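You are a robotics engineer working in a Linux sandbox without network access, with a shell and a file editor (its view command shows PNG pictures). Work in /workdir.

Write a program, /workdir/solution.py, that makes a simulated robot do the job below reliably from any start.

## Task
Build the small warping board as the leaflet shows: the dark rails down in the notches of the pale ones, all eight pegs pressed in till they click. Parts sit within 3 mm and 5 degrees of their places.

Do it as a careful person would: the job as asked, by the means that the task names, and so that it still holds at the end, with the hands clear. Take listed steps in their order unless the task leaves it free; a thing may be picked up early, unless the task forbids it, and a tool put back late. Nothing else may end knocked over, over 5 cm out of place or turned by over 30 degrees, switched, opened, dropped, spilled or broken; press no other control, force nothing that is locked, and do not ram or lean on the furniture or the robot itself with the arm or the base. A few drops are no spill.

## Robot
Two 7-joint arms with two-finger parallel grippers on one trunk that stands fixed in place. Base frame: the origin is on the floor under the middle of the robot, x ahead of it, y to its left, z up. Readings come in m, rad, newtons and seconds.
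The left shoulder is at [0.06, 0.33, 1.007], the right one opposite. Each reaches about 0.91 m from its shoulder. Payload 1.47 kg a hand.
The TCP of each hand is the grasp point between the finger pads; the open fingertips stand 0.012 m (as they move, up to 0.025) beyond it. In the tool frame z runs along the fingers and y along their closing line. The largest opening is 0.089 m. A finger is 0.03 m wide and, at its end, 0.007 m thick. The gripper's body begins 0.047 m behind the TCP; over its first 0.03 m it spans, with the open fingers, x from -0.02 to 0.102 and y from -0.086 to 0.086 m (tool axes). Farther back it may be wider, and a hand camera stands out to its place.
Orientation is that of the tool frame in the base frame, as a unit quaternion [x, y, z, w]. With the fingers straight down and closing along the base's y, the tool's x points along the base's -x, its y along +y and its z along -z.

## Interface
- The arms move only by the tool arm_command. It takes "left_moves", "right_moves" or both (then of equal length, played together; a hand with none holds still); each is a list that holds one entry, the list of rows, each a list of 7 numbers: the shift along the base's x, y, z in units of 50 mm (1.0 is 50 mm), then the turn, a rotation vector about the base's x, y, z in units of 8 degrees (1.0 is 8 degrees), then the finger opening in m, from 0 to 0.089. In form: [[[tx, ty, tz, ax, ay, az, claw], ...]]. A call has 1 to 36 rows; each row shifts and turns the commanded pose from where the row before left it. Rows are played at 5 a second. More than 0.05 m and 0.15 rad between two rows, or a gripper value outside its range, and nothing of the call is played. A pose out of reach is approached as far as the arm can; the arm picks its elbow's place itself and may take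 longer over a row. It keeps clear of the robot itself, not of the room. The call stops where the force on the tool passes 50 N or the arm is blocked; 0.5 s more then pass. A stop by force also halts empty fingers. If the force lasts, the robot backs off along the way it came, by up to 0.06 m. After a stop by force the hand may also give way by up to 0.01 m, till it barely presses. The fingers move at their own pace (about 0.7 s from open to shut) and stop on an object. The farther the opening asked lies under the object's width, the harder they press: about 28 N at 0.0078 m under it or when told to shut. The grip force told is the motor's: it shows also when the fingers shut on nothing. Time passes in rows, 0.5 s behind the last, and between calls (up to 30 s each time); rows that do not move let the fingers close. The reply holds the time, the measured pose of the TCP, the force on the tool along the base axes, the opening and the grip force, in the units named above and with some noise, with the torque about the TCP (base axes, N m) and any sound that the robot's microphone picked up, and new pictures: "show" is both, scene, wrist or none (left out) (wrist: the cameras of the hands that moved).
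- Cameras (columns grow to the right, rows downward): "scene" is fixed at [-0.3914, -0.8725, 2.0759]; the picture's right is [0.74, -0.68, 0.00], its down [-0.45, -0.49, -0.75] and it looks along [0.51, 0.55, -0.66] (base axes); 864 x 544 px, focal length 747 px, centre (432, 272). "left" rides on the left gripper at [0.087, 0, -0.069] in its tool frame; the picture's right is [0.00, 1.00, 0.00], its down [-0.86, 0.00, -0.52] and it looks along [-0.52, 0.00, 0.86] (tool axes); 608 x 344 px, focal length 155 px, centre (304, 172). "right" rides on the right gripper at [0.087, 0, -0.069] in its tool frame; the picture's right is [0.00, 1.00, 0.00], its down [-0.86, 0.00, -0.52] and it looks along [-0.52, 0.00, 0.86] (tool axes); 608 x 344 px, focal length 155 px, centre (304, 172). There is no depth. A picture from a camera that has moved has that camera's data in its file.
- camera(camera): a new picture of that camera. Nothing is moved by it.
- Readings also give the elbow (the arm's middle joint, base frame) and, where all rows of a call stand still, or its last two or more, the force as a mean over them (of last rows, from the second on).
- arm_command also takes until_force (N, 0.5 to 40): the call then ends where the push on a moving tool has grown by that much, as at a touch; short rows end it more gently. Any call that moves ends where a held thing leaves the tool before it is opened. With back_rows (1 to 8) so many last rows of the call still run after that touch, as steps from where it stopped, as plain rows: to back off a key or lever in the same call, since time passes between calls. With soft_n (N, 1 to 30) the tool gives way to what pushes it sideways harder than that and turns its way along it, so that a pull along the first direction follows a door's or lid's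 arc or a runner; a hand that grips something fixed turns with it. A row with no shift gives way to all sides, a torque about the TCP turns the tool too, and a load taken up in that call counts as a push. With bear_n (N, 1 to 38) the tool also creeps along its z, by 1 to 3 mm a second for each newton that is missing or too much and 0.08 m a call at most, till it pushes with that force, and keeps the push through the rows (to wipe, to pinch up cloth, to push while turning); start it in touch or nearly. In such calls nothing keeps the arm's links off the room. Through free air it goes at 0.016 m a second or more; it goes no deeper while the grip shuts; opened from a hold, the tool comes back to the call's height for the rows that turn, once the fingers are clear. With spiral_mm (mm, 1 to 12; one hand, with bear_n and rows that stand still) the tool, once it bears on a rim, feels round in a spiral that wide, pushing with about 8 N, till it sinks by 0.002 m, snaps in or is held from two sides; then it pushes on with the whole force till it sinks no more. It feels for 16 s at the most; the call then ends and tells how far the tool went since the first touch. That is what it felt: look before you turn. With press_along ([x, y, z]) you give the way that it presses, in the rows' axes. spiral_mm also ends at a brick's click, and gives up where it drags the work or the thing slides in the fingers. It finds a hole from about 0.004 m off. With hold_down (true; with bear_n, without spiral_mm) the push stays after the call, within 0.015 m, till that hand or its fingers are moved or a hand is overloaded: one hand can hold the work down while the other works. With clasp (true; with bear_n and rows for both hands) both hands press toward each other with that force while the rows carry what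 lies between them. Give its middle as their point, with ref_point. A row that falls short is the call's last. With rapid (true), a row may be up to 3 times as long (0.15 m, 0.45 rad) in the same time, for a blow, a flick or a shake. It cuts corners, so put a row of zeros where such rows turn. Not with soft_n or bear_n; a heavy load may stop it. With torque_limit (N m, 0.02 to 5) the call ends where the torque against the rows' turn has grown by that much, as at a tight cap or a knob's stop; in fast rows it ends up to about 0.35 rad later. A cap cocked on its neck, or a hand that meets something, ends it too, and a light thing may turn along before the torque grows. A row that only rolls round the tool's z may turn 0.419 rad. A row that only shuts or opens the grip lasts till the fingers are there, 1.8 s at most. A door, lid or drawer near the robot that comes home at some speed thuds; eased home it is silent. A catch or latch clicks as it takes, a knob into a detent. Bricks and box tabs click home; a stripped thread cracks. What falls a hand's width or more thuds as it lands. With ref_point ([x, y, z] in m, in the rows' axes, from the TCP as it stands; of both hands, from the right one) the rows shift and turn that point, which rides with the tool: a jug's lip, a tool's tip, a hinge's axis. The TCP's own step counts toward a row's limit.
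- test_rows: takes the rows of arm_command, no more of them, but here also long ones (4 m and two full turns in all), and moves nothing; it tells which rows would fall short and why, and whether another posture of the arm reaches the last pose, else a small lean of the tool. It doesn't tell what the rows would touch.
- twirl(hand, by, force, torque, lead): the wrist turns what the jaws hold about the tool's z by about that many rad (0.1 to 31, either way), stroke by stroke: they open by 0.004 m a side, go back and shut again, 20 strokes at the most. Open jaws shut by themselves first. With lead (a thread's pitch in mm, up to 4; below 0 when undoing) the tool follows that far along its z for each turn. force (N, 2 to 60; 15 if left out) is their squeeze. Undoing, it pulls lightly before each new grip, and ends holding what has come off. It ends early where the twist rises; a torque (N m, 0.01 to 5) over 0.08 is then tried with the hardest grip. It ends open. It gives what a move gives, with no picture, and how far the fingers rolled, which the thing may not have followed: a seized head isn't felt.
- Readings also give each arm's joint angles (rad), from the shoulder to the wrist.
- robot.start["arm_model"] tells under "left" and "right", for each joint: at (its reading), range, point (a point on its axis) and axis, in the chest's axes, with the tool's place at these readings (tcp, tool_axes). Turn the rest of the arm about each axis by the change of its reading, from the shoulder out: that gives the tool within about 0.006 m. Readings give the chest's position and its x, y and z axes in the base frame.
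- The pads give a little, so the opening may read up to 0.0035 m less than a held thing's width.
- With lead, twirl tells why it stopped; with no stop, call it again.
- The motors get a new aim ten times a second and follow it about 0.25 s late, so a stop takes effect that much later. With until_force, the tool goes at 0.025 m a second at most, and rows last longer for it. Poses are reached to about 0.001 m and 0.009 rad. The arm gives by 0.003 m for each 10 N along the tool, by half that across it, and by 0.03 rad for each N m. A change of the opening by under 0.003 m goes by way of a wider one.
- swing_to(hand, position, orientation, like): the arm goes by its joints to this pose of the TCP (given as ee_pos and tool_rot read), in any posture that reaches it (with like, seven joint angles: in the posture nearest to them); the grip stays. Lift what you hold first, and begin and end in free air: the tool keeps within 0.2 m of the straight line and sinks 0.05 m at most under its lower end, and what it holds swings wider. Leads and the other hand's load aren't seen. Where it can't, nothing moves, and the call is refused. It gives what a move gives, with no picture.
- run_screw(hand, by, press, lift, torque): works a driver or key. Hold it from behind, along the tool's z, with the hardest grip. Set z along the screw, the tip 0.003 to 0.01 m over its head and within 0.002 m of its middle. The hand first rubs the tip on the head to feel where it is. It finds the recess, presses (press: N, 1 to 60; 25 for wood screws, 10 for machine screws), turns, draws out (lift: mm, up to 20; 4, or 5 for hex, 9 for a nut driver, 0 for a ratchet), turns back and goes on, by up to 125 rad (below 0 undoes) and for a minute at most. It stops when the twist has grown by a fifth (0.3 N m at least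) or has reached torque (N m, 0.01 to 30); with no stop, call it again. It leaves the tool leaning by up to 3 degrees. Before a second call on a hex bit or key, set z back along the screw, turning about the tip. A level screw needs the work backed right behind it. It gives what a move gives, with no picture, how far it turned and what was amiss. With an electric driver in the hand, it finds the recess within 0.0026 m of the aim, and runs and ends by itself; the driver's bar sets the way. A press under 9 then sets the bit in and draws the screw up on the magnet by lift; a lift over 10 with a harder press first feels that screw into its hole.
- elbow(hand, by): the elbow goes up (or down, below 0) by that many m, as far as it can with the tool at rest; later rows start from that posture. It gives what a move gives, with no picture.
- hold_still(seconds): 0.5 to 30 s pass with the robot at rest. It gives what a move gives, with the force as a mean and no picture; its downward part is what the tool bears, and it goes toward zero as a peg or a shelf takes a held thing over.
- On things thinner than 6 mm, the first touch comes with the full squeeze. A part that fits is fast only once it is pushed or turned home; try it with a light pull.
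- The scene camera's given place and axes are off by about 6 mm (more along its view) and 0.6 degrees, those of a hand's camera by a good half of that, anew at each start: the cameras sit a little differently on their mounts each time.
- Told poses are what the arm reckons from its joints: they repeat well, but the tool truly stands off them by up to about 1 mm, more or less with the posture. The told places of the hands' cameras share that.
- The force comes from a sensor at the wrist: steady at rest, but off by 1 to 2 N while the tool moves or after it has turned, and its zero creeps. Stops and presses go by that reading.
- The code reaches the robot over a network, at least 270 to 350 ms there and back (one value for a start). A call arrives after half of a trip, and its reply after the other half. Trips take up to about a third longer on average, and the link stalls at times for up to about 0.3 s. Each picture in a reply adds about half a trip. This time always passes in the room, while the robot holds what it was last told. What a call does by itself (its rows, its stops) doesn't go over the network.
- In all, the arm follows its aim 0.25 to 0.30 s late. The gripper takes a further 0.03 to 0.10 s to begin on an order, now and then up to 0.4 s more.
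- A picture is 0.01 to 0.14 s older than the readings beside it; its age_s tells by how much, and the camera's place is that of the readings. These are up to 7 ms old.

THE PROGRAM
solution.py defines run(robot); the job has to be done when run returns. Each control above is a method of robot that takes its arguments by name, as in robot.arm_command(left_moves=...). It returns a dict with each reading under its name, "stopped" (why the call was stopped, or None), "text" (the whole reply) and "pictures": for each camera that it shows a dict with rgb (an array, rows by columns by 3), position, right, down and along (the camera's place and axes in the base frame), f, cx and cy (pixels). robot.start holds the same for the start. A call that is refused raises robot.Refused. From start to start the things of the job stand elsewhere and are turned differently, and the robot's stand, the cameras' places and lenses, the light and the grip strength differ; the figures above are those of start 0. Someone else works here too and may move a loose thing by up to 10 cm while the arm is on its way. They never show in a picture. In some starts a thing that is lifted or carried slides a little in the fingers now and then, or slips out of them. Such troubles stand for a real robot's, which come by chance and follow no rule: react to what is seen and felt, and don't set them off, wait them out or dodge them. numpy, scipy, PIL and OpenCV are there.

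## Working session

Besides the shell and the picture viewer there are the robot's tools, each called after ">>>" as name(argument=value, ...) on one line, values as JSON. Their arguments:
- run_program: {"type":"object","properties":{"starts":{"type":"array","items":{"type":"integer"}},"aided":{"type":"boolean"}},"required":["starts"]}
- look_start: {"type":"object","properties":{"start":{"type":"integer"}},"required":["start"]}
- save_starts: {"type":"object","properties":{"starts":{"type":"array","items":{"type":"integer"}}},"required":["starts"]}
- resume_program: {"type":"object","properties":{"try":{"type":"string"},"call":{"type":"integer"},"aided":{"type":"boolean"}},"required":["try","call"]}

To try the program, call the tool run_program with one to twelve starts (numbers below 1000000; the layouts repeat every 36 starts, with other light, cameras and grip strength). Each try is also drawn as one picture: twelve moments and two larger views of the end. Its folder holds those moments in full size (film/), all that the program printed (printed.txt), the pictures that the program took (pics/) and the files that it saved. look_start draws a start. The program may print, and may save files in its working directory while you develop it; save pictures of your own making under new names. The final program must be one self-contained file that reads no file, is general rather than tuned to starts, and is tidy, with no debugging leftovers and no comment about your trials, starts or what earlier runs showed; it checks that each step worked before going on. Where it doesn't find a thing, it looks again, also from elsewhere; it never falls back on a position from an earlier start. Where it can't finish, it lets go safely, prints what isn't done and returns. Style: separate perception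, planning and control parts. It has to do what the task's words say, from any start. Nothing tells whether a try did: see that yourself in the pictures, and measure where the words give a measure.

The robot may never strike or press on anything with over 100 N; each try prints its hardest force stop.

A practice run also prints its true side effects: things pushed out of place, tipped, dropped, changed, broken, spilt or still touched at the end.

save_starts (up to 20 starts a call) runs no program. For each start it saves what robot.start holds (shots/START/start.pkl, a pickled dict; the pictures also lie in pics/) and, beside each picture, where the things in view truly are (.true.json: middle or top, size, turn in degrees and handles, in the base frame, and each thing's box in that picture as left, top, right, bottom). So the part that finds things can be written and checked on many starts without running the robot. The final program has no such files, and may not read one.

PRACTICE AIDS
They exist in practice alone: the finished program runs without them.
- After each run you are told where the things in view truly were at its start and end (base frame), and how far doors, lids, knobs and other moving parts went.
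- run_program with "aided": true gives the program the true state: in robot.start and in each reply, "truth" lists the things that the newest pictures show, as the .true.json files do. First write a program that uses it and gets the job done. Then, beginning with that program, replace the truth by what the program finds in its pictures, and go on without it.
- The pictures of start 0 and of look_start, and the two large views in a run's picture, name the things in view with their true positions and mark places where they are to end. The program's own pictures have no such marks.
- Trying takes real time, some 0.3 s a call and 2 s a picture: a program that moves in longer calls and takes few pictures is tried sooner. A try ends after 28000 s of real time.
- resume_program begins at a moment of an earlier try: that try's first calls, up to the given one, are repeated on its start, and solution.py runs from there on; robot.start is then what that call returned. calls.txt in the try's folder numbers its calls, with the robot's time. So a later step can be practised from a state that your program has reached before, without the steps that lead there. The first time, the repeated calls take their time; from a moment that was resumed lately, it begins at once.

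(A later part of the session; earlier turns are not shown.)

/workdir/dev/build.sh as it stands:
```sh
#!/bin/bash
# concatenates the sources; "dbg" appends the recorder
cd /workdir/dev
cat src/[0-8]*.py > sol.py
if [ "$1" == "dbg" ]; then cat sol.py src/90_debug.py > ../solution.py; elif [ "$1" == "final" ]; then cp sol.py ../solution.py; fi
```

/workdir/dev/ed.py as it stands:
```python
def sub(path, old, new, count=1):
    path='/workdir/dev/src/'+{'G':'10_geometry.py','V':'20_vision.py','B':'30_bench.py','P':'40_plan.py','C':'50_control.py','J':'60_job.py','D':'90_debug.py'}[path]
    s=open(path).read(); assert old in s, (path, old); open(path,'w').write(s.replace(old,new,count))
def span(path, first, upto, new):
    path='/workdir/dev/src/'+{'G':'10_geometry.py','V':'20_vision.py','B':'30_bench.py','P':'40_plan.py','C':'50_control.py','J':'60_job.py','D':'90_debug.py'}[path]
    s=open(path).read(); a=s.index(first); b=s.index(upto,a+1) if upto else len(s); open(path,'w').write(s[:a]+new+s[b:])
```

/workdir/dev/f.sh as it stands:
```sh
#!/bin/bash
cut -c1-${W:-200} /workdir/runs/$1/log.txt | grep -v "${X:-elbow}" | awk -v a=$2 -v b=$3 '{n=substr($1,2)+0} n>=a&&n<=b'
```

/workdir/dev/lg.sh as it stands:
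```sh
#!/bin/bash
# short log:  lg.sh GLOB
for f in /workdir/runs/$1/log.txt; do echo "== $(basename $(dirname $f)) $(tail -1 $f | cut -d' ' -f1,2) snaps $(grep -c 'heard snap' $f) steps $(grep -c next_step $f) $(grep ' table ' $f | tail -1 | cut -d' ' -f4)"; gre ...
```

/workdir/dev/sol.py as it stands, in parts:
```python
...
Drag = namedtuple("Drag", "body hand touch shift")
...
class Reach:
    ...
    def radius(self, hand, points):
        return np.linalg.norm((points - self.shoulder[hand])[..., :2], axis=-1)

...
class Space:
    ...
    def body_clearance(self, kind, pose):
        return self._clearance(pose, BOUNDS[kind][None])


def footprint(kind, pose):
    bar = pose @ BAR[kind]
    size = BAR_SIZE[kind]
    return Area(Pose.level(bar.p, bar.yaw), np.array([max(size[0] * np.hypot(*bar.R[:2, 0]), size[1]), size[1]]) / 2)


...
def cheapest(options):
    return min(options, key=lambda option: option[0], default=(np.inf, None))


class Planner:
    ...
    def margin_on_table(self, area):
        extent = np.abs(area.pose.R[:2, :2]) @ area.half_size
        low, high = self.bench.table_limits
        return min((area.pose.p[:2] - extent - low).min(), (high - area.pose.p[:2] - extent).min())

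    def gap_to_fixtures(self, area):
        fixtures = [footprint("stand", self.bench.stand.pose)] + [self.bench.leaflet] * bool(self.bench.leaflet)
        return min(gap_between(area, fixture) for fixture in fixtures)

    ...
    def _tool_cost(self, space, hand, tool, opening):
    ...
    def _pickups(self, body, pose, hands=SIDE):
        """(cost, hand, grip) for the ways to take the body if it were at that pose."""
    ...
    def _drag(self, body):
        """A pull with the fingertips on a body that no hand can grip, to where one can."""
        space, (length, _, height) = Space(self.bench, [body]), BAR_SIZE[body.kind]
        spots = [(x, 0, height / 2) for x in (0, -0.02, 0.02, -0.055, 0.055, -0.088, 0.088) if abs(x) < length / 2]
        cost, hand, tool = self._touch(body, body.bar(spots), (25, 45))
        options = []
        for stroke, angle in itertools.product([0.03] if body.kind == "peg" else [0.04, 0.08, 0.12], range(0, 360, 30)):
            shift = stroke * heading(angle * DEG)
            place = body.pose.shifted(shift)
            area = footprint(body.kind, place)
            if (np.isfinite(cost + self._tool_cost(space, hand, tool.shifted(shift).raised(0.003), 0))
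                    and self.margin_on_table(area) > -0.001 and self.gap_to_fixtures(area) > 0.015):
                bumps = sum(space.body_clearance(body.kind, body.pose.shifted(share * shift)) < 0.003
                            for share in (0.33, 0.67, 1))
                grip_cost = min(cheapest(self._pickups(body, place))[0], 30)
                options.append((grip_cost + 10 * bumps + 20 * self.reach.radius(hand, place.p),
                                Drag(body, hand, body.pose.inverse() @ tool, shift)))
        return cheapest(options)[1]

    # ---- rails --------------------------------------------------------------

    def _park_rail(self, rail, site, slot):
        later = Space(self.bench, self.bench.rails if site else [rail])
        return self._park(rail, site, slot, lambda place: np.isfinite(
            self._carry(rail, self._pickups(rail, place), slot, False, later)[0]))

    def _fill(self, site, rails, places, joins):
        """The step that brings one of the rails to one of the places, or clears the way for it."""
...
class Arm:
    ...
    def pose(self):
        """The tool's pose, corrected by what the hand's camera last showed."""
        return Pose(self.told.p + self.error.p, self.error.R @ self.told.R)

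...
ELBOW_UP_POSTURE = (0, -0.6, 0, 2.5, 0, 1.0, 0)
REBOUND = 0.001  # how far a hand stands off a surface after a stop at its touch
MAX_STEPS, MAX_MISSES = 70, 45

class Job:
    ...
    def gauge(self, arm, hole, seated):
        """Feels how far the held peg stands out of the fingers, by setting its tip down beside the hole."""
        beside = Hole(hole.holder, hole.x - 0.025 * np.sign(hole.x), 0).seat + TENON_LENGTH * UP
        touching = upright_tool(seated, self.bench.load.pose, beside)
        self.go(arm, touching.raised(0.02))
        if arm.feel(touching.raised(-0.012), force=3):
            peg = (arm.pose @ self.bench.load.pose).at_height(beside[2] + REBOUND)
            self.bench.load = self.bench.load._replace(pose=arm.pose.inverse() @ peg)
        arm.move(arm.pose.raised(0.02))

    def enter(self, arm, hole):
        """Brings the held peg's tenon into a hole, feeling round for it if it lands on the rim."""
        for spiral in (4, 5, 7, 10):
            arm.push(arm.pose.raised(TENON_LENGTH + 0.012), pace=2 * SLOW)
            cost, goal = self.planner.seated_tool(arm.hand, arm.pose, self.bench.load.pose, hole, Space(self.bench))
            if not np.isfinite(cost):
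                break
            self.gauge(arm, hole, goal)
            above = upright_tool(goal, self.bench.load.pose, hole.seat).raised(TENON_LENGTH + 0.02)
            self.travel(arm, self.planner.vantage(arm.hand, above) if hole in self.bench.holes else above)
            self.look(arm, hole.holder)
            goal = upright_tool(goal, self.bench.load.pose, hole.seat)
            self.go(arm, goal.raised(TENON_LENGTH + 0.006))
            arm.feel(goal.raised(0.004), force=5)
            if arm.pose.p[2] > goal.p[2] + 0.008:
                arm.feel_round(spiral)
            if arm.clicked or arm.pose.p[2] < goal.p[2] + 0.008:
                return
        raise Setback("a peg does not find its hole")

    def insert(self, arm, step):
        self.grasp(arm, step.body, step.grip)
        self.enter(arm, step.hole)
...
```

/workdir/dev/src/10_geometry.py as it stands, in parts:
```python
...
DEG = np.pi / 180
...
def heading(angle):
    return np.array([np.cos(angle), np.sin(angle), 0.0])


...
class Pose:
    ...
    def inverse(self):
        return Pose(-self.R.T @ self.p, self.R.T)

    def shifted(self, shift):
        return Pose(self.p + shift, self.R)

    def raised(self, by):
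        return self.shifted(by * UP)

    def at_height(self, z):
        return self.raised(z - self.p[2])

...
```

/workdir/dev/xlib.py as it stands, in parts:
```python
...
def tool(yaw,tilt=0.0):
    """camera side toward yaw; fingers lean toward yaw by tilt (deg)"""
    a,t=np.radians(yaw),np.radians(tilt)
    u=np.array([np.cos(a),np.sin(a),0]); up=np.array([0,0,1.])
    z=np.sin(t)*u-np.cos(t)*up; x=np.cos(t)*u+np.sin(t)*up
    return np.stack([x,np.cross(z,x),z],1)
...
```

```bash
cd /workdir/dev; cat > st.py <<'EOF'
# peg statistics:  st.py GLOB
import glob,re,sys,numpy as np,collections
np.set_printoptions(precision=1,suppress=True,linewidth=200)
C=collections.Counter(); G=[]; T=[]; L=[]; M=[]
nums=lambda l:[np.array(x.split(),float) for x in re.findall(r'\[([^\]]*)\]',l)]
for f in sorted(glob.glob(f'/workdir/runs/{sys.argv[1]}/log.txt')):
    s=None
    for l in open(f):
        if 'next_step' in l or 'TAKE' in l:
            if s: C[s]+=1
            s='I' if 'Insert' in l else 'P' if 'Press' in l else None; looks=0
        elif s is not None:
            if 'load moved' in l: s+='L'; a=nums(l); L.append(np.r_[a[1],a[-1]])
            if 'heard snap' in l: s+='!'
            if ' press ' in l: s+='s'
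            if ' push ' in l: s+='p'
            if ' gauge ' in l:
                a=nums(l); G.append((a[1][2],a[-1][-1]))
                if abs(a[1][2])>3.5: print(f.split('/')[3],l.strip())
            if s=='P' and ' feel ' in l: T.append(nums(l)[1])
        elif 'load moved' in l: looks+=1
        elif 'SEAT' in l: M.append(looks-1)
print(dict(C)); print('gauge',np.mean(G,0),np.std(G,0),'look',np.mean(L,0),np.std(L,0),np.abs(L).max(0)); print('head touch',np.sort(np.array(T)[:,2]-8) if T else ''); print('seat misses',sorted(M))
EOF
python3 st.py '020_*'; ./lg.sh '020_*' | grep -v STOPPED; grep -h -A7 "Press" ../runs/020_start13/log.txt | grep -v "track\|elbow" | cut -c1-130 | head -16; grep -B6 -A8 "did not get hold" ../runs/020_start29/log.txt | cut -c1-170
```

```text
{'IL!s': 40, 'ILs': 15, 'P!pp': 24, 'IL': 9, 'I': 1}
gauge [1.1 0.7] [0.2 0.4] look [-0.4 -0.5 -0.8 -0.3 -0.  -0.4] [1.3 1.3 0.5 0.6 0.5 0.7] [2.6 2.6 2.  1.4 1.2 1.9]
head touch [2.  2.1 2.3 2.6 3.  3.2 3.3 3.4 3.5 3.8 4.1 4.2 4.3 4.4 4.8 5.6 5.8 6.1 6.3 6.5 6.5 6.6 6.7 7.1]
seat misses [0, 0, 0, 0, 1, 2, 2, 3, 3, 4, 4, 4, 4, 13, 16, 25]
== 020_start12 [324 720.5] snaps 8 steps 19 0.7395
== 020_start13 [271 630.3] snaps 8 steps 18 0.7403
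== 020_start22 [303 712.3] snaps 8 steps 21 0.7395
[51 139.9] SETBACK a pale rail is not where it was
== 020_start26 [268 614.9] snaps 8 steps 17 0.7392
== 020_start28 [287 657.5] snaps 8 steps 17 0.7394
== 020_start29 [284 635.4] snaps 8 steps 18 0.7401
[108 246.1] SETBACK the fingers did not get hold of a dark rail
== 020_start30 [305 730.4] snaps 8 steps 18 0.7397
[84 204.7] SETBACK a part slipped out of the right hand
[256 600.3] SETBACK a part slipped out of the left hand
== 020_start31 [320 731.7] snaps 8 steps 17 0.7399
[41 117.8] SETBACK a pale rail is not where it was
[153 354.6] next_step 0.0s Press(peg[ 719.8 -154.5  742.3]ax[ 0.  0. 10.] right [  6.9   1.8 120.3]y15l15)
[157 361.7]   feel True off [ 0.4  0.5 13.6] F [-0.3  0.   0.1]
[158 363.7] heard snap
[158 363.7]   push off [1.7 0.2 8.5] z 862.0 F [-1.   0.1  8.9]
[159 366.8]   push off [-0.2 -0.5  0. ] z 888.2 F [-0.1  0.1 -0.2]
[159 366.8] next_step 0.1s Insert(peg[588.5 284.1 747.3]ax[ 0.  0. 10.] left [-1.3 -0.8 80.8]y30l15 Hole(dark[645.3  72.7 750.3]y0
--
[175 402.6] next_step 0.1s Press(peg[717.3  73.2 742.3]ax[ 0.  0. 10.] left [  6.7  -2.6 120.3]y-21l15)
[180 410.9]   feel True off [ 0.8 -0.4 11.5] F [ 0.1 -0.1  0.8]
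[181 412.9] heard snap
[181 412.9]   push off [ 1.7 -0.4 10.9] z 862.3 F [-0.5  0.4 11.8]
[182 416.0]   push off [-0.2  0.7 -0.1] z 886.0 F [-0.1  0.1 -0.2]
[182 416.0] next_step 0.2s Insert(peg[648.2 291.4 747.3]ax[ 0.  0. 10.] left [-1.3 -0.8 80.8]y31l15 Hole(dark[645.2  72.5 750.3]y0
--
[198 449.9] next_step 0.0s Press(peg[573.7  72.1 742.3]ax[ 0.  0. 10.] left [  0.    0.  117.5]y-27l0)
[202 456.8]   feel True off [ 0.5 -0.1 12.2] F [0.  0.3 0. ]
[102 234.2]   track 0.2s pa86/191 pa86/173 da97/105 da94/170 st100/22 gone 
[102 234.2]   pales: shear -1.20 spacing -0.09 -0.02
[102 234.2] next_step 0.0s Carry(dark[ 729.6 -283.2  750.1]y-11.7 right [-1.8  0.  19.3]y0l15 [650.4  35.8 750.1]y0.3 True)
[103 236.8]   track 0.3s pa97/180 da100/159 da91/61 gone 
[103 236.8]   pales: shear -1.18 spacing 0.03 0.08
[105 241.5]   feel False off [-0.3  0.2  0.4] F [-0.1 -0.1  0.2]
[108 246.1] SETBACK the fingers did not get hold of a dark rail
[108 246.1] TAKE STOCK
[109 247.4]   elbow right -0.351 [0.2759, -0.2642, 1.201] -> -0.127 [0.279, -0.2939, 1.2051] [0.  0.3 0.1]
[113 254.9]   track 0.4s pa88/340 pa97/341 da81/248 st89/247 pe70/31 pe89/66 pe73/41 pe94/50 pe64/50 pe96/82 pe95/89 pe95/94 gone 
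[113 254.9]   pales: shear -1.05 spacing -0.22 0.03
[113 254.9] search 0.7s True dark[ 653.5 -340.2  750.1]y-9.4 in None err [ 0.5 -1.2  0.1]
[113 254.9]   level_off dark [ 0.2 -0. ]
[113 254.9]   track 0.5s pa90/340 pa97/341 da93/307 da82/252 st89/247 pe74/31 pe89/66 pe73/41 pe94/50 pe66/50 pe96/82 pe93/89 pe95/94 gone 
[113 254.9]   pales: shear -1.11 spacing -0.15 0.10
```

```bash
cd /workdir/dev; export OMP_NUM_THREADS=1; cat > e.py <<'EOF'
from ed import *
sub('J','''REBOUND = 0.001  # how far a hand stands off a surface after a stop at its touch
''','')
sub('J','at_height(beside[2] + REBOUND)','at_height(beside[2])')
EOF
python3 e.py; ./build.sh dbg; W=190 X='elbow\|track\|level_off\|pales' ./f.sh 020_start30 248 292;  W=190 X='elbow\|track\|level_off\|pales' ./f.sh 019_start24 160 300 | grep "next_step\|search\|SETB"; for s in 74 141; do python3 t_fuzz.py $s | grep -m4 Drag | cut -c1-170; done
```

```text
[250 586.3]   feel False off [-0.2  0.1 -0.3] F [0.2 0.  0.1]
[254 596.9]   feel True off [ 0.3  0.2 11.9] F [ 0.2 -0.2  0.5]
[255 598.2]   gauge [-0.   0.   1.1] err [0.  0.5 1.3]
[256 600.3] SETBACK a part slipped out of the left hand
[258 603.9] TAKE STOCK
[266 622.8] search 4.1s True peg[624.9 -50.2 749.7]ax[ 6.8 -7.3 -0.1] in None err [-0.5  0.7  0.3]
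[266 622.8] next_step 1.4s Carry(peg[625.  -50.4 748.2]ax[ 6.8 -7.3 -0. ] right [17.8  0.  64.5]y90.0 [ 716.5 -245.5  748.2]y0.0 False)
[270 644.5]   feel False off [-0.8 -0.7  0.3] F [0.  0.2 0.1]
[272 653.1]   load moved peg [-0.6  0.2  0. ] deg [-0.1  0.7  0. ] in tool [64.5  0.7 18.7] err [ 1.1 -0.1 -1.7] seen True
[274 657.3]   feel False off [-0.4  0.3 -0.6] F [0. 0. 0.]
[277 661.8] next_step 0.1s Insert(peg[ 716.2 -245.7  748.2]ax[-10.   0.  -0.] left [20.2  0.  82. ]y0l-38 Hole(pale[601.2 -44.2 749.7]y-83.7 -0.0380 0))
[282 677.8]   feel False off [ 0.5  0.4 -0.8] F [0.1 0.  0. ]
[287 693.9]   feel True off [-1.  -1.5 11.3] F [ 0.2 -0.1  0.8]
[288 695.2]   gauge [-0.  -0.   1.7] err [-0.2  0.2 -0. ]
[289 696.9]   load moved peg [ 0.1 -0.2 -1.1] deg [-0.1 -0.1 -0. ] in tool [34.6  0.6 75.7] err [-0.1  1.1  0.3] seen True
[291 701.5]   feel True off [-0.4 -0.3  2.7] F [ 0.1 -0.6 -0.2]
[160 381.0] next_step 0.1s Insert(peg[717.5 285.9 747.9]ax[ 0.  0. 10.] left [-1.1  1.1 80.8]y-46l15 Hole(pale[593.  -26.2 750.9]y-88.1 0.0380 0))
[166 397.3] SETBACK a part slipped out of the left hand
[178 422.9] search 3.9s True peg[702.2  -8.5 751.4]ax[ 1.  -9.9 -0.5] in None err [-0.2  1.3  0.1]
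[178 422.9] next_step 0.7s Drag(peg[702.2  -8.4 749.4]ax[ 1.  -9.9  0. ] left [35.7  7.4 45.7]y-44.8 [-26.  15.   0.])
[197 472.9] search 3.6s True peg[700.   -8.4 749.7]ax[  1.  -10.   -0.2] in None err [0.4 1.3 0.8]
[197 472.9] next_step 0.8s Drag(peg[699.9  -8.4 749.4]ax[  0.9 -10.    0. ] left [35.7  6.9 43.8]y-43.0 [-26.  15.   0.])
[216 523.2] search 3.0s True peg[693.7  -8.1 750.4]ax[  1.  -10.   -0.2] in None err [0.1 1.6 1.3]
[216 523.2] next_step 0.9s Drag(peg[693.6  -8.1 749.4]ax[  1. -10.   0.] left [35.7  6.  42.1]y-38.8 [-26.  15.   0.])
[233 569.7] search 3.1s True peg[687.6  -7.1 750.1]ax[  1.  -10.   -0.1] in None err [0.1 1.7 1.5]
[233 569.7] next_step 0.9s Drag(peg[687.6  -7.  749.4]ax[  1. -10.  -0.] left [35.7  5.9 42.1]y-38.7 [-26.  15.   0.])
[252 619.1] search 3.2s True peg[681.6  -6.2 750.4]ax[  1.  -10.   -0.2] in None err [0.1 1.5 1.7]
[252 619.1] next_step 1.5s Carry(peg[681.6  -6.2 749.4]ax[  1. -10.   0.] right [17.8  0.  64.5]y90.0 [ 716.5 -225.8  749.4]y0.0 False)
[263 651.0] next_step 0.3s Insert(peg[ 717.2 -226.   749.4]ax[-10.   -0.1   0. ] right [21.2  0.  69.4]y0l-45 Hole(pale[593.7 -24.5 750.9]y-88.4 0.0380 0))
[273 695.1] SETBACK a peg does not find its hole
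[290 735.4] search 3.3s True peg[ 715.1 -225.4  749.4]ax[-10.   -0.1   0.2] in None err [1.6 0.3 2.2]
[290 735.4] next_step 0.4s Insert(peg[ 715.4 -225.4  749.4]ax[-10.   -0.1  -0. ] right [20.2  0.  70. ]y0l-38 Hole(pale[597.6 -24.9 750.9]y-87.5 0.0380 0))
Drag(peg[778.9 304.8 748.5]ax[ -0.1 -10.    0. ] left [36.6 -2.2 47.3]y-63.6 [15. 26.  0.])
Drag(peg[793.9 330.8 748.5]ax[ -0.1 -10.    0. ] left [36.6 -2.3 46.6]y-65.0 [ -0. -30.   0.])
Drag(peg[793.9 300.8 748.5]ax[ -0.1 -10.    0. ] left [36.6 -2.2 47.3]y-63.5 [ 0. 30.  0.])
Drag(peg[793.9 330.8 748.5]ax[ -0.1 -10.    0. ] left [36.6 -2.3 46.6]y-65.0 [ -0. -30.   0.])
Drag(peg[760.3 297.9 748.5]ax[-9.7 -2.4  0. ] left [36.6 -0.1 44.2]y0l-65 [-30.   0.   0.])
Drag(peg[730.3 297.9 748.5]ax[-9.7 -2.4  0. ] left [36.6 -1.3 44.5]y0l-50 [30.  0.  0.])
Drag(peg[760.3 297.9 748.5]ax[-9.7 -2.4  0. ] left [36.6 -0.1 44.2]y0l-65 [-30.   0.   0.])
Drag(peg[730.3 297.9 748.5]ax[-9.7 -2.4  0. ] left [36.6 -1.3 44.5]y0l-50 [30.  0.  0.])
```

View /workdir/runs/020_start30/film.png

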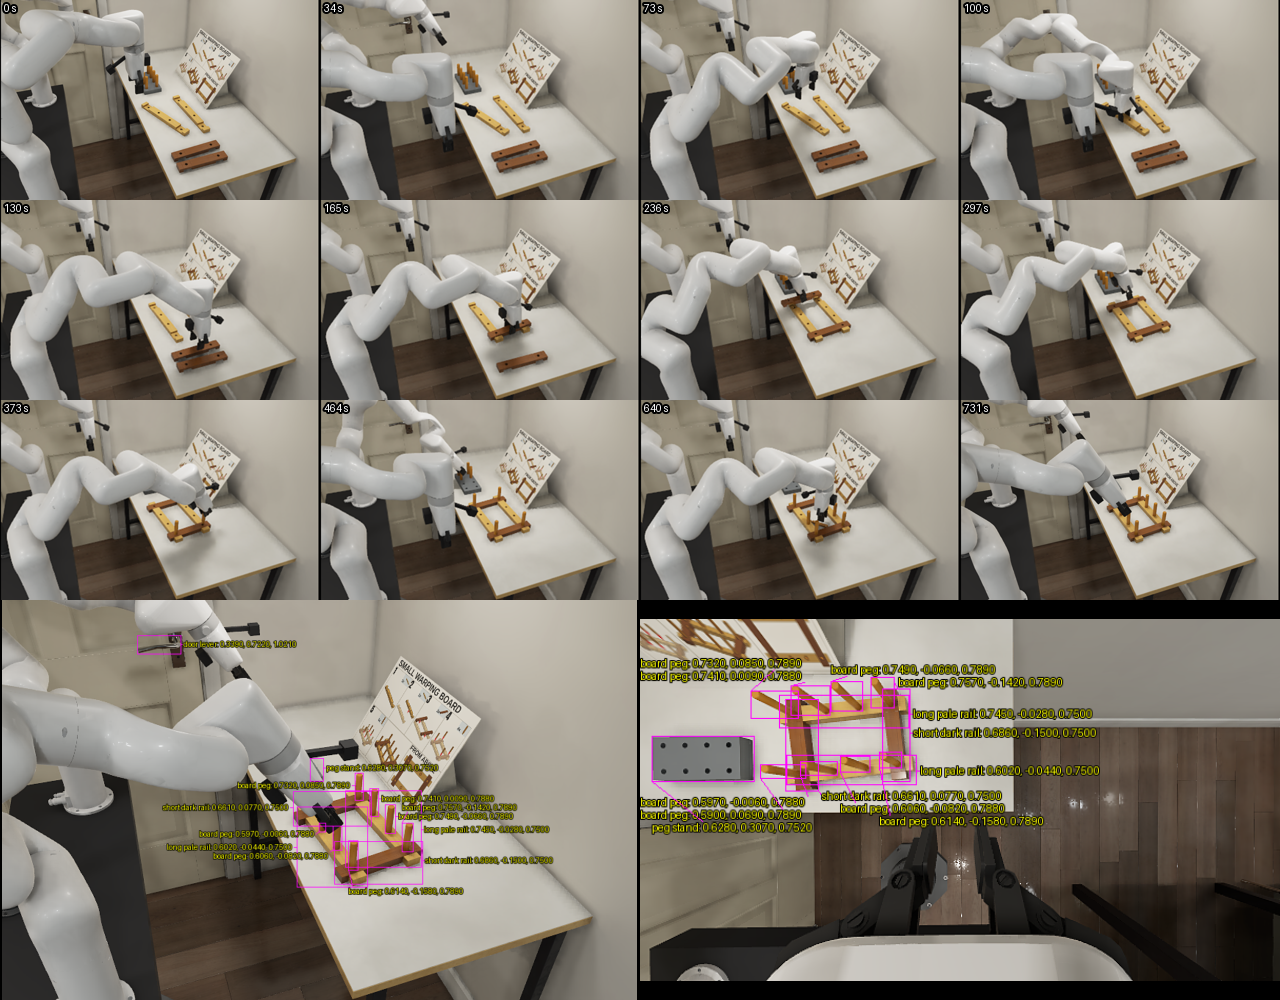

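```bash
cd /workdir/dev; export OMP_NUM_THREADS=1; cat > e.py <<'EOF'
from ed import *
span('P','        options = []\n        for stroke','    # ---- rails ---','''        if not np.isfinite(cost):
            return None
        options = []
        for stroke, angle in itertools.product((0.03, 0.05, 0.08, 0.12), range(0, 360, 20)):
            way = np.outer(np.arange(stroke, 0, -0.015), heading(angle * DEG))
            place = body.pose.shifted(way[0])
            area = footprint(body.kind, place)
            if (self.margin_on_table(area) > -0.001 and self.gap_to_fixtures(area) > 0.015
                    and all(np.isfinite(self._tool_cost(space, hand, tool.shifted(shift).raised(0.003), 0))
                            for shift in way)):
                bumps = sum(space.body_clearance(body.kind, body.pose.shifted(shift)) < 0.003 for shift in way)
                grip_cost = min(cheapest(self._pickups(body, place))[0], 30)
                options.append((grip_cost + 8 * bumps + 20 * (self.reach.radius(hand, place.p) + stroke / 2),
                                Drag(body, hand, body.pose.inverse() @ tool, way[0])))
        return cheapest(options)[1]

''')
EOF
python3 e.py; ./build.sh dbg; (python3 t_fuzz.py 0 72 > /tmp/f1.txt 2>&1 & python3 t_fuzz.py 72 144 > /tmp/f2.txt 2>&1 &) ; sleep 5
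```

```text
(no output)
```

>>> run_program(starts=[32,33,34,35,39,40,57,47], aided=true)

```text
start 32: the program ran to its end; ended at 668 s after 289 calls; force stops 0; side effects: none; picture: runs/021_start32/film.png
truly, at the start (base frame, m): long pale rail middle [0.606, -0.036, 0.75], turned -84.0 degrees; long pale rail middle [0.691, -0.172, 0.75], turned -86.0 degrees; short dark rail middle [0.77, -0.157, 0.75], turned 86.0 degrees; short dark rail middle [0.642, -0.416, 0.75], turned -14.0 degrees; board peg middle [0.694, 0.319, 0.793], turned 180.0 degrees; board peg middle [0.694, 0.269, 0.793], turned 180.0 degrees; board peg middle [0.693, 0.219, 0.793], turned 180.0 degrees; board peg middle [0.693, 0.169, 0.793], turned 180.0 degrees; board peg middle [0.754, 0.318, 0.793], turned 180.0 degrees; board peg middle [0.754, 0.268, 0.793], turned 180.0 degrees; board peg middle [0.753, 0.218, 0.793], turned 180.0 degrees; board peg middle [0.753, 0.168, 0.793], turned 180.0 degrees; door lever middle [0.339, 0.672, 1.021], turned to -0.0 degrees (shut 0.0, open 40.0); door middle [0.05, 0.672, 0.999], turned to 0.0 degrees (shut 0.0, open 100.0)
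truly, at the end (base frame, m): long pale rail middle [0.559, -0.056, 0.75], turned -87.0 degrees; long pale rail middle [0.703, -0.05, 0.75], turned -87.0 degrees; short dark rail middle [0.626, 0.061, 0.75], turned 2.0 degrees; short dark rail middle [0.637, -0.167, 0.75], turned 2.0 degrees; board peg middle [0.558, -0.018, 0.789], turned 146.0 degrees; board peg middle [0.561, -0.094, 0.789], turned 97.0 degrees; board peg middle [0.555, 0.058, 0.789], turned -151.0 degrees; board peg middle [0.565, -0.17, 0.789], turned -161.0 degrees; board peg middle [0.702, -0.013, 0.788], turned 153.0 degrees; board peg middle [0.705, -0.089, 0.789], turned 104.0 degrees; board peg middle [0.698, 0.064, 0.788], turned -146.0 degrees; board peg middle [0.709, -0.165, 0.789], turned 93.0 degrees; peg stand middle [0.724, 0.243, 0.752], turned -90.0 degrees; door lever middle [0.339, 0.672, 1.021], turned to -0.0 degrees (shut 0.0, open 40.0)
truly, parts that move: door lever turns from 0 (shut) to 40 (open) degrees: -0 at the start, -0 to -0 on the way, -0 at the end; door turns from 0 (shut) to 100 (open) degrees: 0 at the start, 0 to 0 on the way, 0 at the end
Done: the rails are joined, and all eight pegs have clicked.

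start 33: the program ran to its end; ended at 571 s after 246 calls; force stops 0; side effects: none; picture: runs/021_start33/film.png
truly, at the start (base frame, m): long pale rail middle [0.638, 0.067, 0.75], turned -84.0 degrees; long pale rail middle [0.756, 0.128, 0.75], turned -89.0 degrees; short dark rail middle [0.809, -0.144, 0.75], turned -16.0 degrees; short dark rail middle [0.686, -0.28, 0.75], turned 172.0 degrees; board peg middle [0.632, 0.485, 0.793], turned -171.0 degrees; board peg middle [0.64, 0.436, 0.793], turned -171.0 degrees; board peg middle [0.647, 0.386, 0.793], turned -171.0 degrees; board peg middle [0.655, 0.337, 0.793], turned -171.0 degrees; board peg middle [0.691, 0.494, 0.793], turned -171.0 degrees; board peg middle [0.699, 0.445, 0.793], turned -171.0 degrees; board peg middle [0.706, 0.395, 0.793], turned -171.0 degrees; board peg middle [0.714, 0.346, 0.793], turned -171.0 degrees; door lever middle [0.389, 0.822, 1.021], turned to -0.0 degrees (shut 0.0, open 40.0); door middle [0.1, 0.822, 0.999], turned to 0.0 degrees (shut 0.0, open 100.0)
truly, at the end (base frame, m): long pale rail middle [0.612, 0.127, 0.75], turned -89.0 degrees; long pale rail middle [0.756, 0.13, 0.75], turned -89.0 degrees; short dark rail middle [0.682, 0.243, 0.75], turned 1.0 degrees; short dark rail middle [0.686, 0.015, 0.75], turned -179.0 degrees; board peg middle [0.755, 0.168, 0.788], turned 160.0 degrees; board peg middle [0.757, 0.092, 0.789], turned 123.0 degrees; board peg middle [0.754, 0.245, 0.789], turned 129.0 degrees; board peg middle [0.757, 0.016, 0.789], turned 126.0 degrees; board peg middle [0.612, 0.165, 0.788], turned 153.0 degrees; board peg middle [0.613, 0.089, 0.789], turned 119.0 degrees; board peg middle [0.611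, 0.241, 0.789], turned 125.0 degrees; board peg middle [0.614, 0.013, 0.789], turned 111.0 degrees; peg stand middle [0.673, 0.415, 0.752], turned -82.0 degrees
truly, parts that move: door lever turns from 0 (shut) to 40 (open) degrees: -0 at the start, -0 to -0 on the way, -0 at the end; door turns from 0 (shut) to 100 (open) degrees: 0 at the start, 0 to 0 on the way, 0 at the end
Done: the rails are joined, and all eight pegs have clicked.

start 34: the program ran to its end; ended at 717 s after 294 calls; force stops 0; side effects: none; picture: runs/021_start34/film.png
truly, at the start (base frame, m): long pale rail middle [0.633, -0.113, 0.75], turned -70.0 degrees; long pale rail middle [0.77, -0.045, 0.75], turned -83.0 degrees; short dark rail middle [0.683, -0.331, 0.75], turned 170.0 degrees; short dark rail middle [0.687, -0.428, 0.75], turned -3.0 degrees; board peg middle [0.602, 0.333, 0.793], turned -164.0 degrees; board peg middle [0.616, 0.285, 0.793], turned -164.0 degrees; board peg middle [0.63, 0.236, 0.793], turned -164.0 degrees; board peg middle [0.644, 0.188, 0.793], turned -164.0 degrees; board peg middle [0.66, 0.349, 0.793], turned -164.0 degrees; board peg middle [0.674, 0.301, 0.793], turned -164.0 degrees; board peg middle [0.687, 0.253, 0.793], turned -164.0 degrees; board peg middle [0.701, 0.205, 0.793], turned -164.0 degrees; door lever middle [0.389, 0.672, 1.021], turned to -0.0 degrees (shut 0.0, open 40.0); door middle [0.1, 0.672, 0.999], turned to 0.0 degrees (shut 0.0, open 100.0)
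truly, at the end (base frame, m): long pale rail middle [0.602, -0.099, 0.75], turned -91.0 degrees; long pale rail middle [0.746, -0.099, 0.75], turned -91.0 degrees; short dark rail middle [0.673, -0.213, 0.75], turned 180.0 degrees; short dark rail middle [0.676, 0.015, 0.75], turned 0.0 degrees; board peg middle [0.747, -0.061, 0.788], turned 154.0 degrees; board peg middle [0.605, 0.015, 0.789], turned -153.0 degrees; board peg middle [0.746, -0.137, 0.788], turned 153.0 degrees; board peg middle [0.745, -0.213, 0.789], turned 152.0 degrees; board peg middle [0.603, -0.061, 0.789], turned 159.0 degrees; board peg middle [0.602, -0.137, 0.788], turned -165.0 degrees; board peg middle [0.748, 0.015, 0.789], turned -122.0 degrees; board peg middle [0.601, -0.213, 0.789], turned -138.0 degrees; peg stand middle [0.651, 0.268, 0.752], turned -74.0 degrees
truly, parts that move: door lever turns from 0 (shut) to 40 (open) degrees: -0 at the start, -0 to -0 on the way, -0 at the end; door turns from 0 (shut) to 100 (open) degrees: 0 at the start, 0 to 0 on the way, 0 at the end
Taking stock: a part slipped out of the left hand.
Done: the rails are joined, and all eight pegs have clicked.

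start 35: the program ran to its end; ended at 609 s after 264 calls; force stops 0; side effects: none; picture: runs/021_start35/film.png
truly, at the start (base frame, m): long pale rail middle [0.594, -0.09, 0.75], turned -68.0 degrees; long pale rail middle [0.724, -0.138, 0.75], turned -90.0 degrees; short dark rail middle [0.687, -0.339, 0.75], turned -10.0 degrees; short dark rail middle [0.762, -0.433, 0.75], turned 1.0 degrees; board peg middle [0.588, 0.271, 0.793], turned -173.0 degrees; board peg middle [0.595, 0.221, 0.793], turned -173.0 degrees; board peg middle [0.601, 0.171, 0.793], turned -173.0 degrees; board peg middle [0.607, 0.122, 0.793], turned -173.0 degrees; board peg middle [0.648, 0.278, 0.793], turned -173.0 degrees; board peg middle [0.654, 0.229, 0.793], turned -173.0 degrees; board peg middle [0.661, 0.179, 0.793], turned -173.0 degrees; board peg middle [0.667, 0.13, 0.793], turned -173.0 degrees; peg stand middle [0.628, 0.2, 0.752], turned -83.0 degrees
truly, at the end (base frame, m): long pale rail middle [0.569, -0.101, 0.75], turned -90.0 degrees; long pale rail middle [0.713, -0.1, 0.75], turned -90.0 degrees; short dark rail middle [0.641, -0.215, 0.75], turned 0.0 degrees; short dark rail middle [0.641, 0.013, 0.75], turned 0.0 degrees; board peg middle [0.713, -0.063, 0.788], turned 150.0 degrees; board peg middle [0.714, -0.139, 0.789], turned 146.0 degrees; board peg middle [0.57, 0.013, 0.789], turned -152.0 degrees; board peg middle [0.714, -0.214, 0.789], turned 147.0 degrees; board peg middle [0.57, -0.063, 0.788], turned 154.0 degrees; board peg middle [0.569, -0.139, 0.789], turned -158.0 degrees; board peg middle [0.713, 0.014, 0.789], turned -136.0 degrees; board peg middle [0.57, -0.215, 0.789], turned -152.0 degrees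; peg stand middle [0.627, 0.199, 0.752], turned -82.0 degrees; door lever middle [0.339, 0.622, 1.021], turned to -0.0 degrees (shut 0.0, open 40.0)
truly, parts that move: door lever turns from 0 (shut) to 40 (open) degrees: -0 at the start, -0 to -0 on the way, -0 at the end; door turns from 0 (shut) to 100 (open) degrees: 0 at the start, 0 to 0 on the way, 0 at the end
Done: the rails are joined, and all eight pegs have clicked.

start 39: the program ran to its end; ended at 690 s after 289 calls; force stops 0; side effects: none; picture: runs/021_start39/film.png
truly, at the start (base frame, m): long pale rail middle [0.619, -0.002, 0.75], turned 89.0 degrees; long pale rail middle [0.749, -0.027, 0.75], turned -75.0 degrees; short dark rail middle [0.556, -0.239, 0.75], turned -91.0 degrees; short dark rail middle [0.79, -0.31, 0.75], turned 82.0 degrees; board peg middle [0.653, 0.357, 0.793], turned 159.0 degrees; board peg middle [0.636, 0.31, 0.793], turned 159.0 degrees; board peg middle [0.618, 0.263, 0.793], turned 159.0 degrees; board peg middle [0.601, 0.216, 0.793], turned 159.0 degrees; board peg middle [0.709, 0.336, 0.793], turned 159.0 degrees; board peg middle [0.692, 0.289, 0.793], turned 159.0 degrees; board peg middle [0.674, 0.242, 0.793], turned 159.0 degrees; board peg middle [0.657, 0.195, 0.793], turned 159.0 degrees; peg stand middle [0.655, 0.276, 0.752], turned -111.0 degrees
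truly, at the end (base frame, m): long pale rail middle [0.615, -0.057, 0.75], turned 105.0 degrees; long pale rail middle [0.754, -0.021, 0.75], turned -75.0 degrees; short dark rail middle [0.715, -0.149, 0.75], turned -165.0 degrees; short dark rail middle [0.654, 0.071, 0.75], turned 15.0 degrees; board peg middle [0.744, 0.016, 0.788], turned 132.0 degrees; board peg middle [0.764, -0.058, 0.789], turned 133.0 degrees; board peg middle [0.724, 0.089, 0.79], turned 123.0 degrees; board peg middle [0.785, -0.131, 0.788], turned 131.0 degrees; board peg middle [0.606, -0.021, 0.789], turned 127.0 degrees; board peg middle [0.625, -0.094, 0.788], turned 109.0 degrees; board peg middle [0.585, 0.052, 0.789], turned 117.0 degrees; board peg middle [0.646, -0.167, 0.789], turned 61.0 degrees; peg stand middle [0.655, 0.276, 0.752], turned -110.0 degrees
Done: the rails are joined, and all eight pegs have clicked.

start 40: the program ran to its end; ended at 721 s after 304 calls; force stops 0; side effects: none; picture: runs/021_start40/film.png
truly, at the start (base frame, m): long pale rail middle [0.59, -0.056, 0.75], turned -87.0 degrees; long pale rail middle [0.78, -0.061, 0.75], turned 85.0 degrees; short dark rail middle [0.654, -0.229, 0.75], turned -89.0 degrees; short dark rail middle [0.921, -0.296, 0.75], turned 61.0 degrees; board peg middle [0.603, 0.332, 0.793], turned 177.0 degrees; board peg middle [0.6, 0.282, 0.793], turned 177.0 degrees; board peg middle [0.598, 0.232, 0.793], turned 177.0 degrees; board peg middle [0.595, 0.182, 0.793], turned 177.0 degrees; board peg middle [0.663, 0.329, 0.793], turned 177.0 degrees; board peg middle [0.66, 0.279, 0.793], turned 177.0 degrees; board peg middle [0.658, 0.229, 0.793], turned 177.0 degrees;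 board peg middle [0.655, 0.179, 0.793], turned 177.0 degrees; peg stand middle [0.629, 0.256, 0.752], turned -93.0 degrees
truly, at the end (base frame, m): long pale rail middle [0.617, -0.122, 0.75], turned -90.0 degrees; long pale rail middle [0.761, -0.121, 0.75], turned 90.0 degrees; short dark rail middle [0.689, -0.235, 0.75], turned -180.0 degrees; short dark rail middle [0.688, -0.007, 0.75], turned 0.0 degrees; board peg middle [0.761, -0.083, 0.789], turned 170.0 degrees; board peg middle [0.76, -0.007, 0.789], turned 84.0 degrees; board peg middle [0.617, -0.16, 0.788], turned 146.0 degrees; board peg middle [0.762, -0.159, 0.789], turned 146.0 degrees; board peg middle [0.617, -0.084, 0.789], turned 140.0 degrees; board peg middle [0.617, -0.008, 0.79], turned 102.0 degrees; board peg middle [0.617, -0.236, 0.789], turned -146.0 degrees; board peg middle [0.761, -0.235, 0.788], turned 108.0 degrees; peg stand middle [0.628, 0.256, 0.752], turned -93.0 degrees
truly, parts that move: door turns from 0 (shut) to 100 (open) degrees: 0 at the start, 0 to 0 on the way, 0 at the end
Done: the rails are joined, and all eight pegs have clicked.

start 57: the program ran to its end; ended at 567 s after 246 calls; force stops 0; side effects: none; picture: runs/021_start57/film.png
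truly, at the start (base frame, m): long pale rail middle [0.575, 0.087, 0.75], turned -90.0 degrees; long pale rail middle [0.662, 0.008, 0.75], turned -97.0 degrees; short dark rail middle [0.692, -0.202, 0.75], turned 8.0 degrees; short dark rail middle [0.634, -0.298, 0.75], turned 0.0 degrees; board peg middle [0.692, 0.483, 0.793], turned 174.0 degrees; board peg middle [0.686, 0.433, 0.793], turned 174.0 degrees; board peg middle [0.681, 0.384, 0.793], turned 174.0 degrees; board peg middle [0.675, 0.334, 0.793], turned 174.0 degrees; board peg middle [0.751, 0.477, 0.793], turned 174.0 degrees; board peg middle [0.746, 0.427, 0.793], turned 174.0 degrees; board peg middle [0.74, 0.377, 0.793], turned 174.0 degrees; board peg middle [0.735, 0.327, 0.793], turned 174.0 degrees
truly, at the end (base frame, m): long pale rail middle [0.572, 0.084, 0.75], turned -90.0 degrees; long pale rail middle [0.717, 0.083, 0.75], turned -90.0 degrees; short dark rail middle [0.644, -0.03, 0.75], turned 0.0 degrees; short dark rail middle [0.645, 0.198, 0.75], turned 0.0 degrees; board peg middle [0.573, 0.122, 0.789], turned 138.0 degrees; board peg middle [0.572, 0.046, 0.789], turned 112.0 degrees; board peg middle [0.574, 0.198, 0.789], turned 118.0 degrees; board peg middle [0.572, -0.03, 0.789], turned 102.0 degrees; board peg middle [0.717, 0.121, 0.789], turned 144.0 degrees; board peg middle [0.717, 0.045, 0.789], turned 119.0 degrees; board peg middle [0.717, 0.197, 0.789], turned 122.0 degrees; board peg middle [0.716, -0.031, 0.79], turned 110.0 degrees; peg stand middle [0.713, 0.405, 0.752], turned -96.0 degrees
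Done: the rails are joined, and all eight pegs have clicked.

start 47: the program ran to its end; ended at 601 s after 256 calls; force stops 0; side effects: none; picture: runs/021_start47/film.png
truly, at the start (base frame, m): long pale rail middle [0.656, -0.046, 0.75], turned 163.0 degrees; long pale rail middle [0.693, 0.271, 0.75], turned 84.0 degrees; short dark rail middle [0.666, -0.162, 0.75], turned 3.0 degrees; short dark rail middle [0.819, -0.276, 0.75], turned 164.0 degrees; board peg middle [0.538, 0.322, 0.793], turned -172.0 degrees; board peg middle [0.545, 0.273, 0.793], turned -172.0 degrees; board peg middle [0.552, 0.223, 0.793], turned -172.0 degrees; board peg middle [0.559, 0.174, 0.793], turned -172.0 degrees; board peg middle [0.597, 0.331, 0.793], turned -172.0 degrees; board peg middle [0.604, 0.281, 0.793], turned -172.0 degrees; board peg middle [0.611, 0.232, 0.793], turned -172.0 degrees; board peg middle [0.618, 0.182, 0.793], turned -172.0 degrees; door lever middle [0.339, 0.722, 1.021], turned to -0.0 degrees (shut 0.0, open 40.0); door middle [0.05, 0.722, 0.999], turned to 0.0 degrees (shut 0.0, open 100.0)
truly, at the end (base frame, m): long pale rail middle [0.575, -0.06, 0.75], turned 90.0 degrees; long pale rail middle [0.719, -0.06, 0.75], turned 91.0 degrees; short dark rail middle [0.648, -0.174, 0.75], turned 0.0 degrees; short dark rail middle [0.647, 0.054, 0.75], turned -180.0 degrees; board peg middle [0.719, -0.022, 0.789], turned 162.0 degrees; board peg middle [0.72, -0.098, 0.789], turned 115.0 degrees; board peg middle [0.575, 0.053, 0.789], turned -151.0 degrees; board peg middle [0.72, -0.174, 0.789], turned 157.0 degrees; board peg middle [0.575, -0.023, 0.789], turned 155.0 degrees; board peg middle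 [0.576, -0.098, 0.789], turned -159.0 degrees; board peg middle [0.719, 0.054, 0.789], turned -135.0 degrees; board peg middle [0.577, -0.174, 0.789], turned -153.0 degrees; peg stand middle [0.578, 0.252, 0.752], turned -82.0 degrees
truly, parts that move: door lever turns from 0 (shut) to 40 (open) degrees: -0 at the start, -0 to -0 on the way, -0 at the end; door turns from 0 (shut) to 100 (open) degrees: 0 at the start, 0 to 0 on the way, 0 at the end
Done: the rails are joined, and all eight pegs have clicked.
```

```bash
cd /workdir/dev; python3 st.py '021_*'; ./lg.sh '021_*' | grep -v STOPPED; wc -l /tmp/f1.txt /tmp/f2.txt; grep -h "BAD\|Error" /tmp/f1.txt /tmp/f2.txt | cut -c1-150; grep -h next_step ../runs/021_start{34,39,40}/log.txt | grep -v "Insert\|Press\|None" | cut -c1-150
```

```text
{'IL!s': 44, 'ILsL!s': 1, 'ILs': 9, 'P!pp': 18, 'IL': 9, 'ILsLs': 1, 'P!p': 1}
gauge [ 0.  -0.1] [0.6 0.6] look [-0.5 -0.2 -0.4 -0.3 -0.1 -0.8] [1.3 1.4 0.4 0.6 0.8 0.8] [2.7 3.  1.5 1.7 2.2 2.8]
head touch [1.5 2.  3.1 3.1 3.4 4.3 4.5 4.6 5.4 5.4 5.9 6.3 6.3 6.5 6.6 6.6 6.7 6.8]
seat misses [0, 0, 0, 1, 1, 1, 1, 1, 2, 3, 4, 4, 4, 5, 6, 6]
== 021_start32 [289 668.1] snaps 8 steps 17 0.7395
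== 021_start33 [246 571.1] snaps 8 steps 15 0.7397
== 021_start34 [294 717.1] snaps 8 steps 18 0.7406
[46 133.6] SETBACK a part slipped out of the left hand
== 021_start35 [264 608.8] snaps 8 steps 16 0.7398
== 021_start39 [289 689.8] snaps 8 steps 19 0.7407
== 021_start40 [304 720.9] snaps 8 steps 19 0.739
== 021_start47 [256 600.2] snaps 8 steps 16 0.7396
== 021_start57 [246 566.4] snaps 8 steps 15 0.7398
   72 /tmp/f1.txt
   72 /tmp/f2.txt
  144 total
31 BAD pa-l0/0 paJr42/30 [mv] daJr15/2 daJr30/3 l15(0) l25(r15) l15(0) l15(15) l15(0) l15(25) l15(0) [drop] DRAGpel DRAGpel DRAGpel DRAGpel DRAGpel DR
74 BAD [mv] pa-r0/0 paJl15/2 daJr15/2 daJr30/28 l15(0) l25(r15) l15(0) l15(0) l15(0) l15(15) l15(0) [drop] DRAGpel DRAGpel DRAGpel DRAGpel DRAGpel DRA
118 BAD pa-r15/2 [mv] paJr0/0 daJr0/0 daJl42/5 l15(0) l25(r0) l15(r0) l15(0) l15(0) l15(15) l15(0) [drop] DRAGpel DRAGpel DRAGpel DRAGpel DRAGpel DRAG
[27 82.7] next_step 0.6s Carry(pale[ 633.  -113.8  750.6]y-70.4 left [-1.8  0.  19.3]y0l15 [ 603.  -100.   750.6]y-90.0 False)
[40 118.9] next_step 0.8s Carry(pale[769.1 -46.1 750.6]y-82.6 left [-78.5   0.   20.5]y0l30 [745.  -74.3 750.6]y-90.0 False)
[53 147.4] next_step 0.3s Carry(pale[757.2 -61.6 750.6]y-90.0 right [ 3.5  0.  20.5]y-180l30 [748.4 -99.6 750.6]y-90.3 True)
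[70 185.2] next_step 0.2s Carry(dark[ 684.2 -332.6  750.6]y-10.2 right [ 0.   0.  16.3]y0l0 [ 675.1 -214.2  750.6]y-0.3 True)
[103 249.7] next_step 0.0s Carry(dark[ 687.2 -430.2  750.6]y-3.3 right [-1.8  0.  19.3]y0l15 [675.9  14.2 750.6]y-0.2 True)
[27 80.7] next_step 0.6s Carry(pale[619.7  -1.7 750.7]y-90.9 left [ 0.   0.  16.3]y0l0 [610.3 -64.  750.7]y-74.8 True)
[39 112.1] next_step 0.2s Carry(dark[ 556.3 -239.5  750.7]y-91.1 right [ 0.   0.  16.3]y-180l0 [ 709.7 -155.8  750.7]y-165.0 True)
[78 188.8] next_step 0.9s Drag(dark[ 792.1 -309.9  750.7]y81.6 right [ 0.4 -2.3 38.1]y-80l25 [-120.    0.    0.])
[90 216.0] next_step 0.1s Carry(dark[ 679.6 -309.6  750.7]y69.6 right [-1.8  0.  19.3]y0l15 [650.5  65.3 750.7]y14.6 True)
[26 79.8] next_step 0.5s Carry(pale[779.9 -61.4 749. ]y84.5 right [-28.5   0.   20.5]y0l30 [ 759. -120.  749.]y90.0 False)
[37 109.7] next_step 0.9s Carry(dark[ 653.3 -230.7  749. ]y-88.8 right [ 0.   0.  16.3]y-180l0 [ 668.5 -320.3  749. ]y180.0 False)
[47 133.2] next_step 0.2s Carry(pale[589.3 -56.5 749. ]y-86.7 right [ 0.   0.  16.3]y-180l0 [ 615. -120.  749.]y-90.0 True)
[60 160.8] next_step 0.1s Carry(dark[ 668.7 -320.3  749. ]y-179.9 right [ 0.   0.  16.3]y-180l0 [ 687.  -233.7  749. ]y-179.9 True)
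[100 236.6] next_step 0.2s Drag(dark[ 920.8 -297.1  749. ]y60.6 right [-23.8   6.4  37.2]y-60l45 [-120.    0.    0.])
[110 261.9] next_step 0.0s Carry(dark[ 807.6 -298.3  749. ]y52.6 right [-26.8   0.   19.3]y0l15 [687.2  -5.8 749. ]y0.1 True)
```

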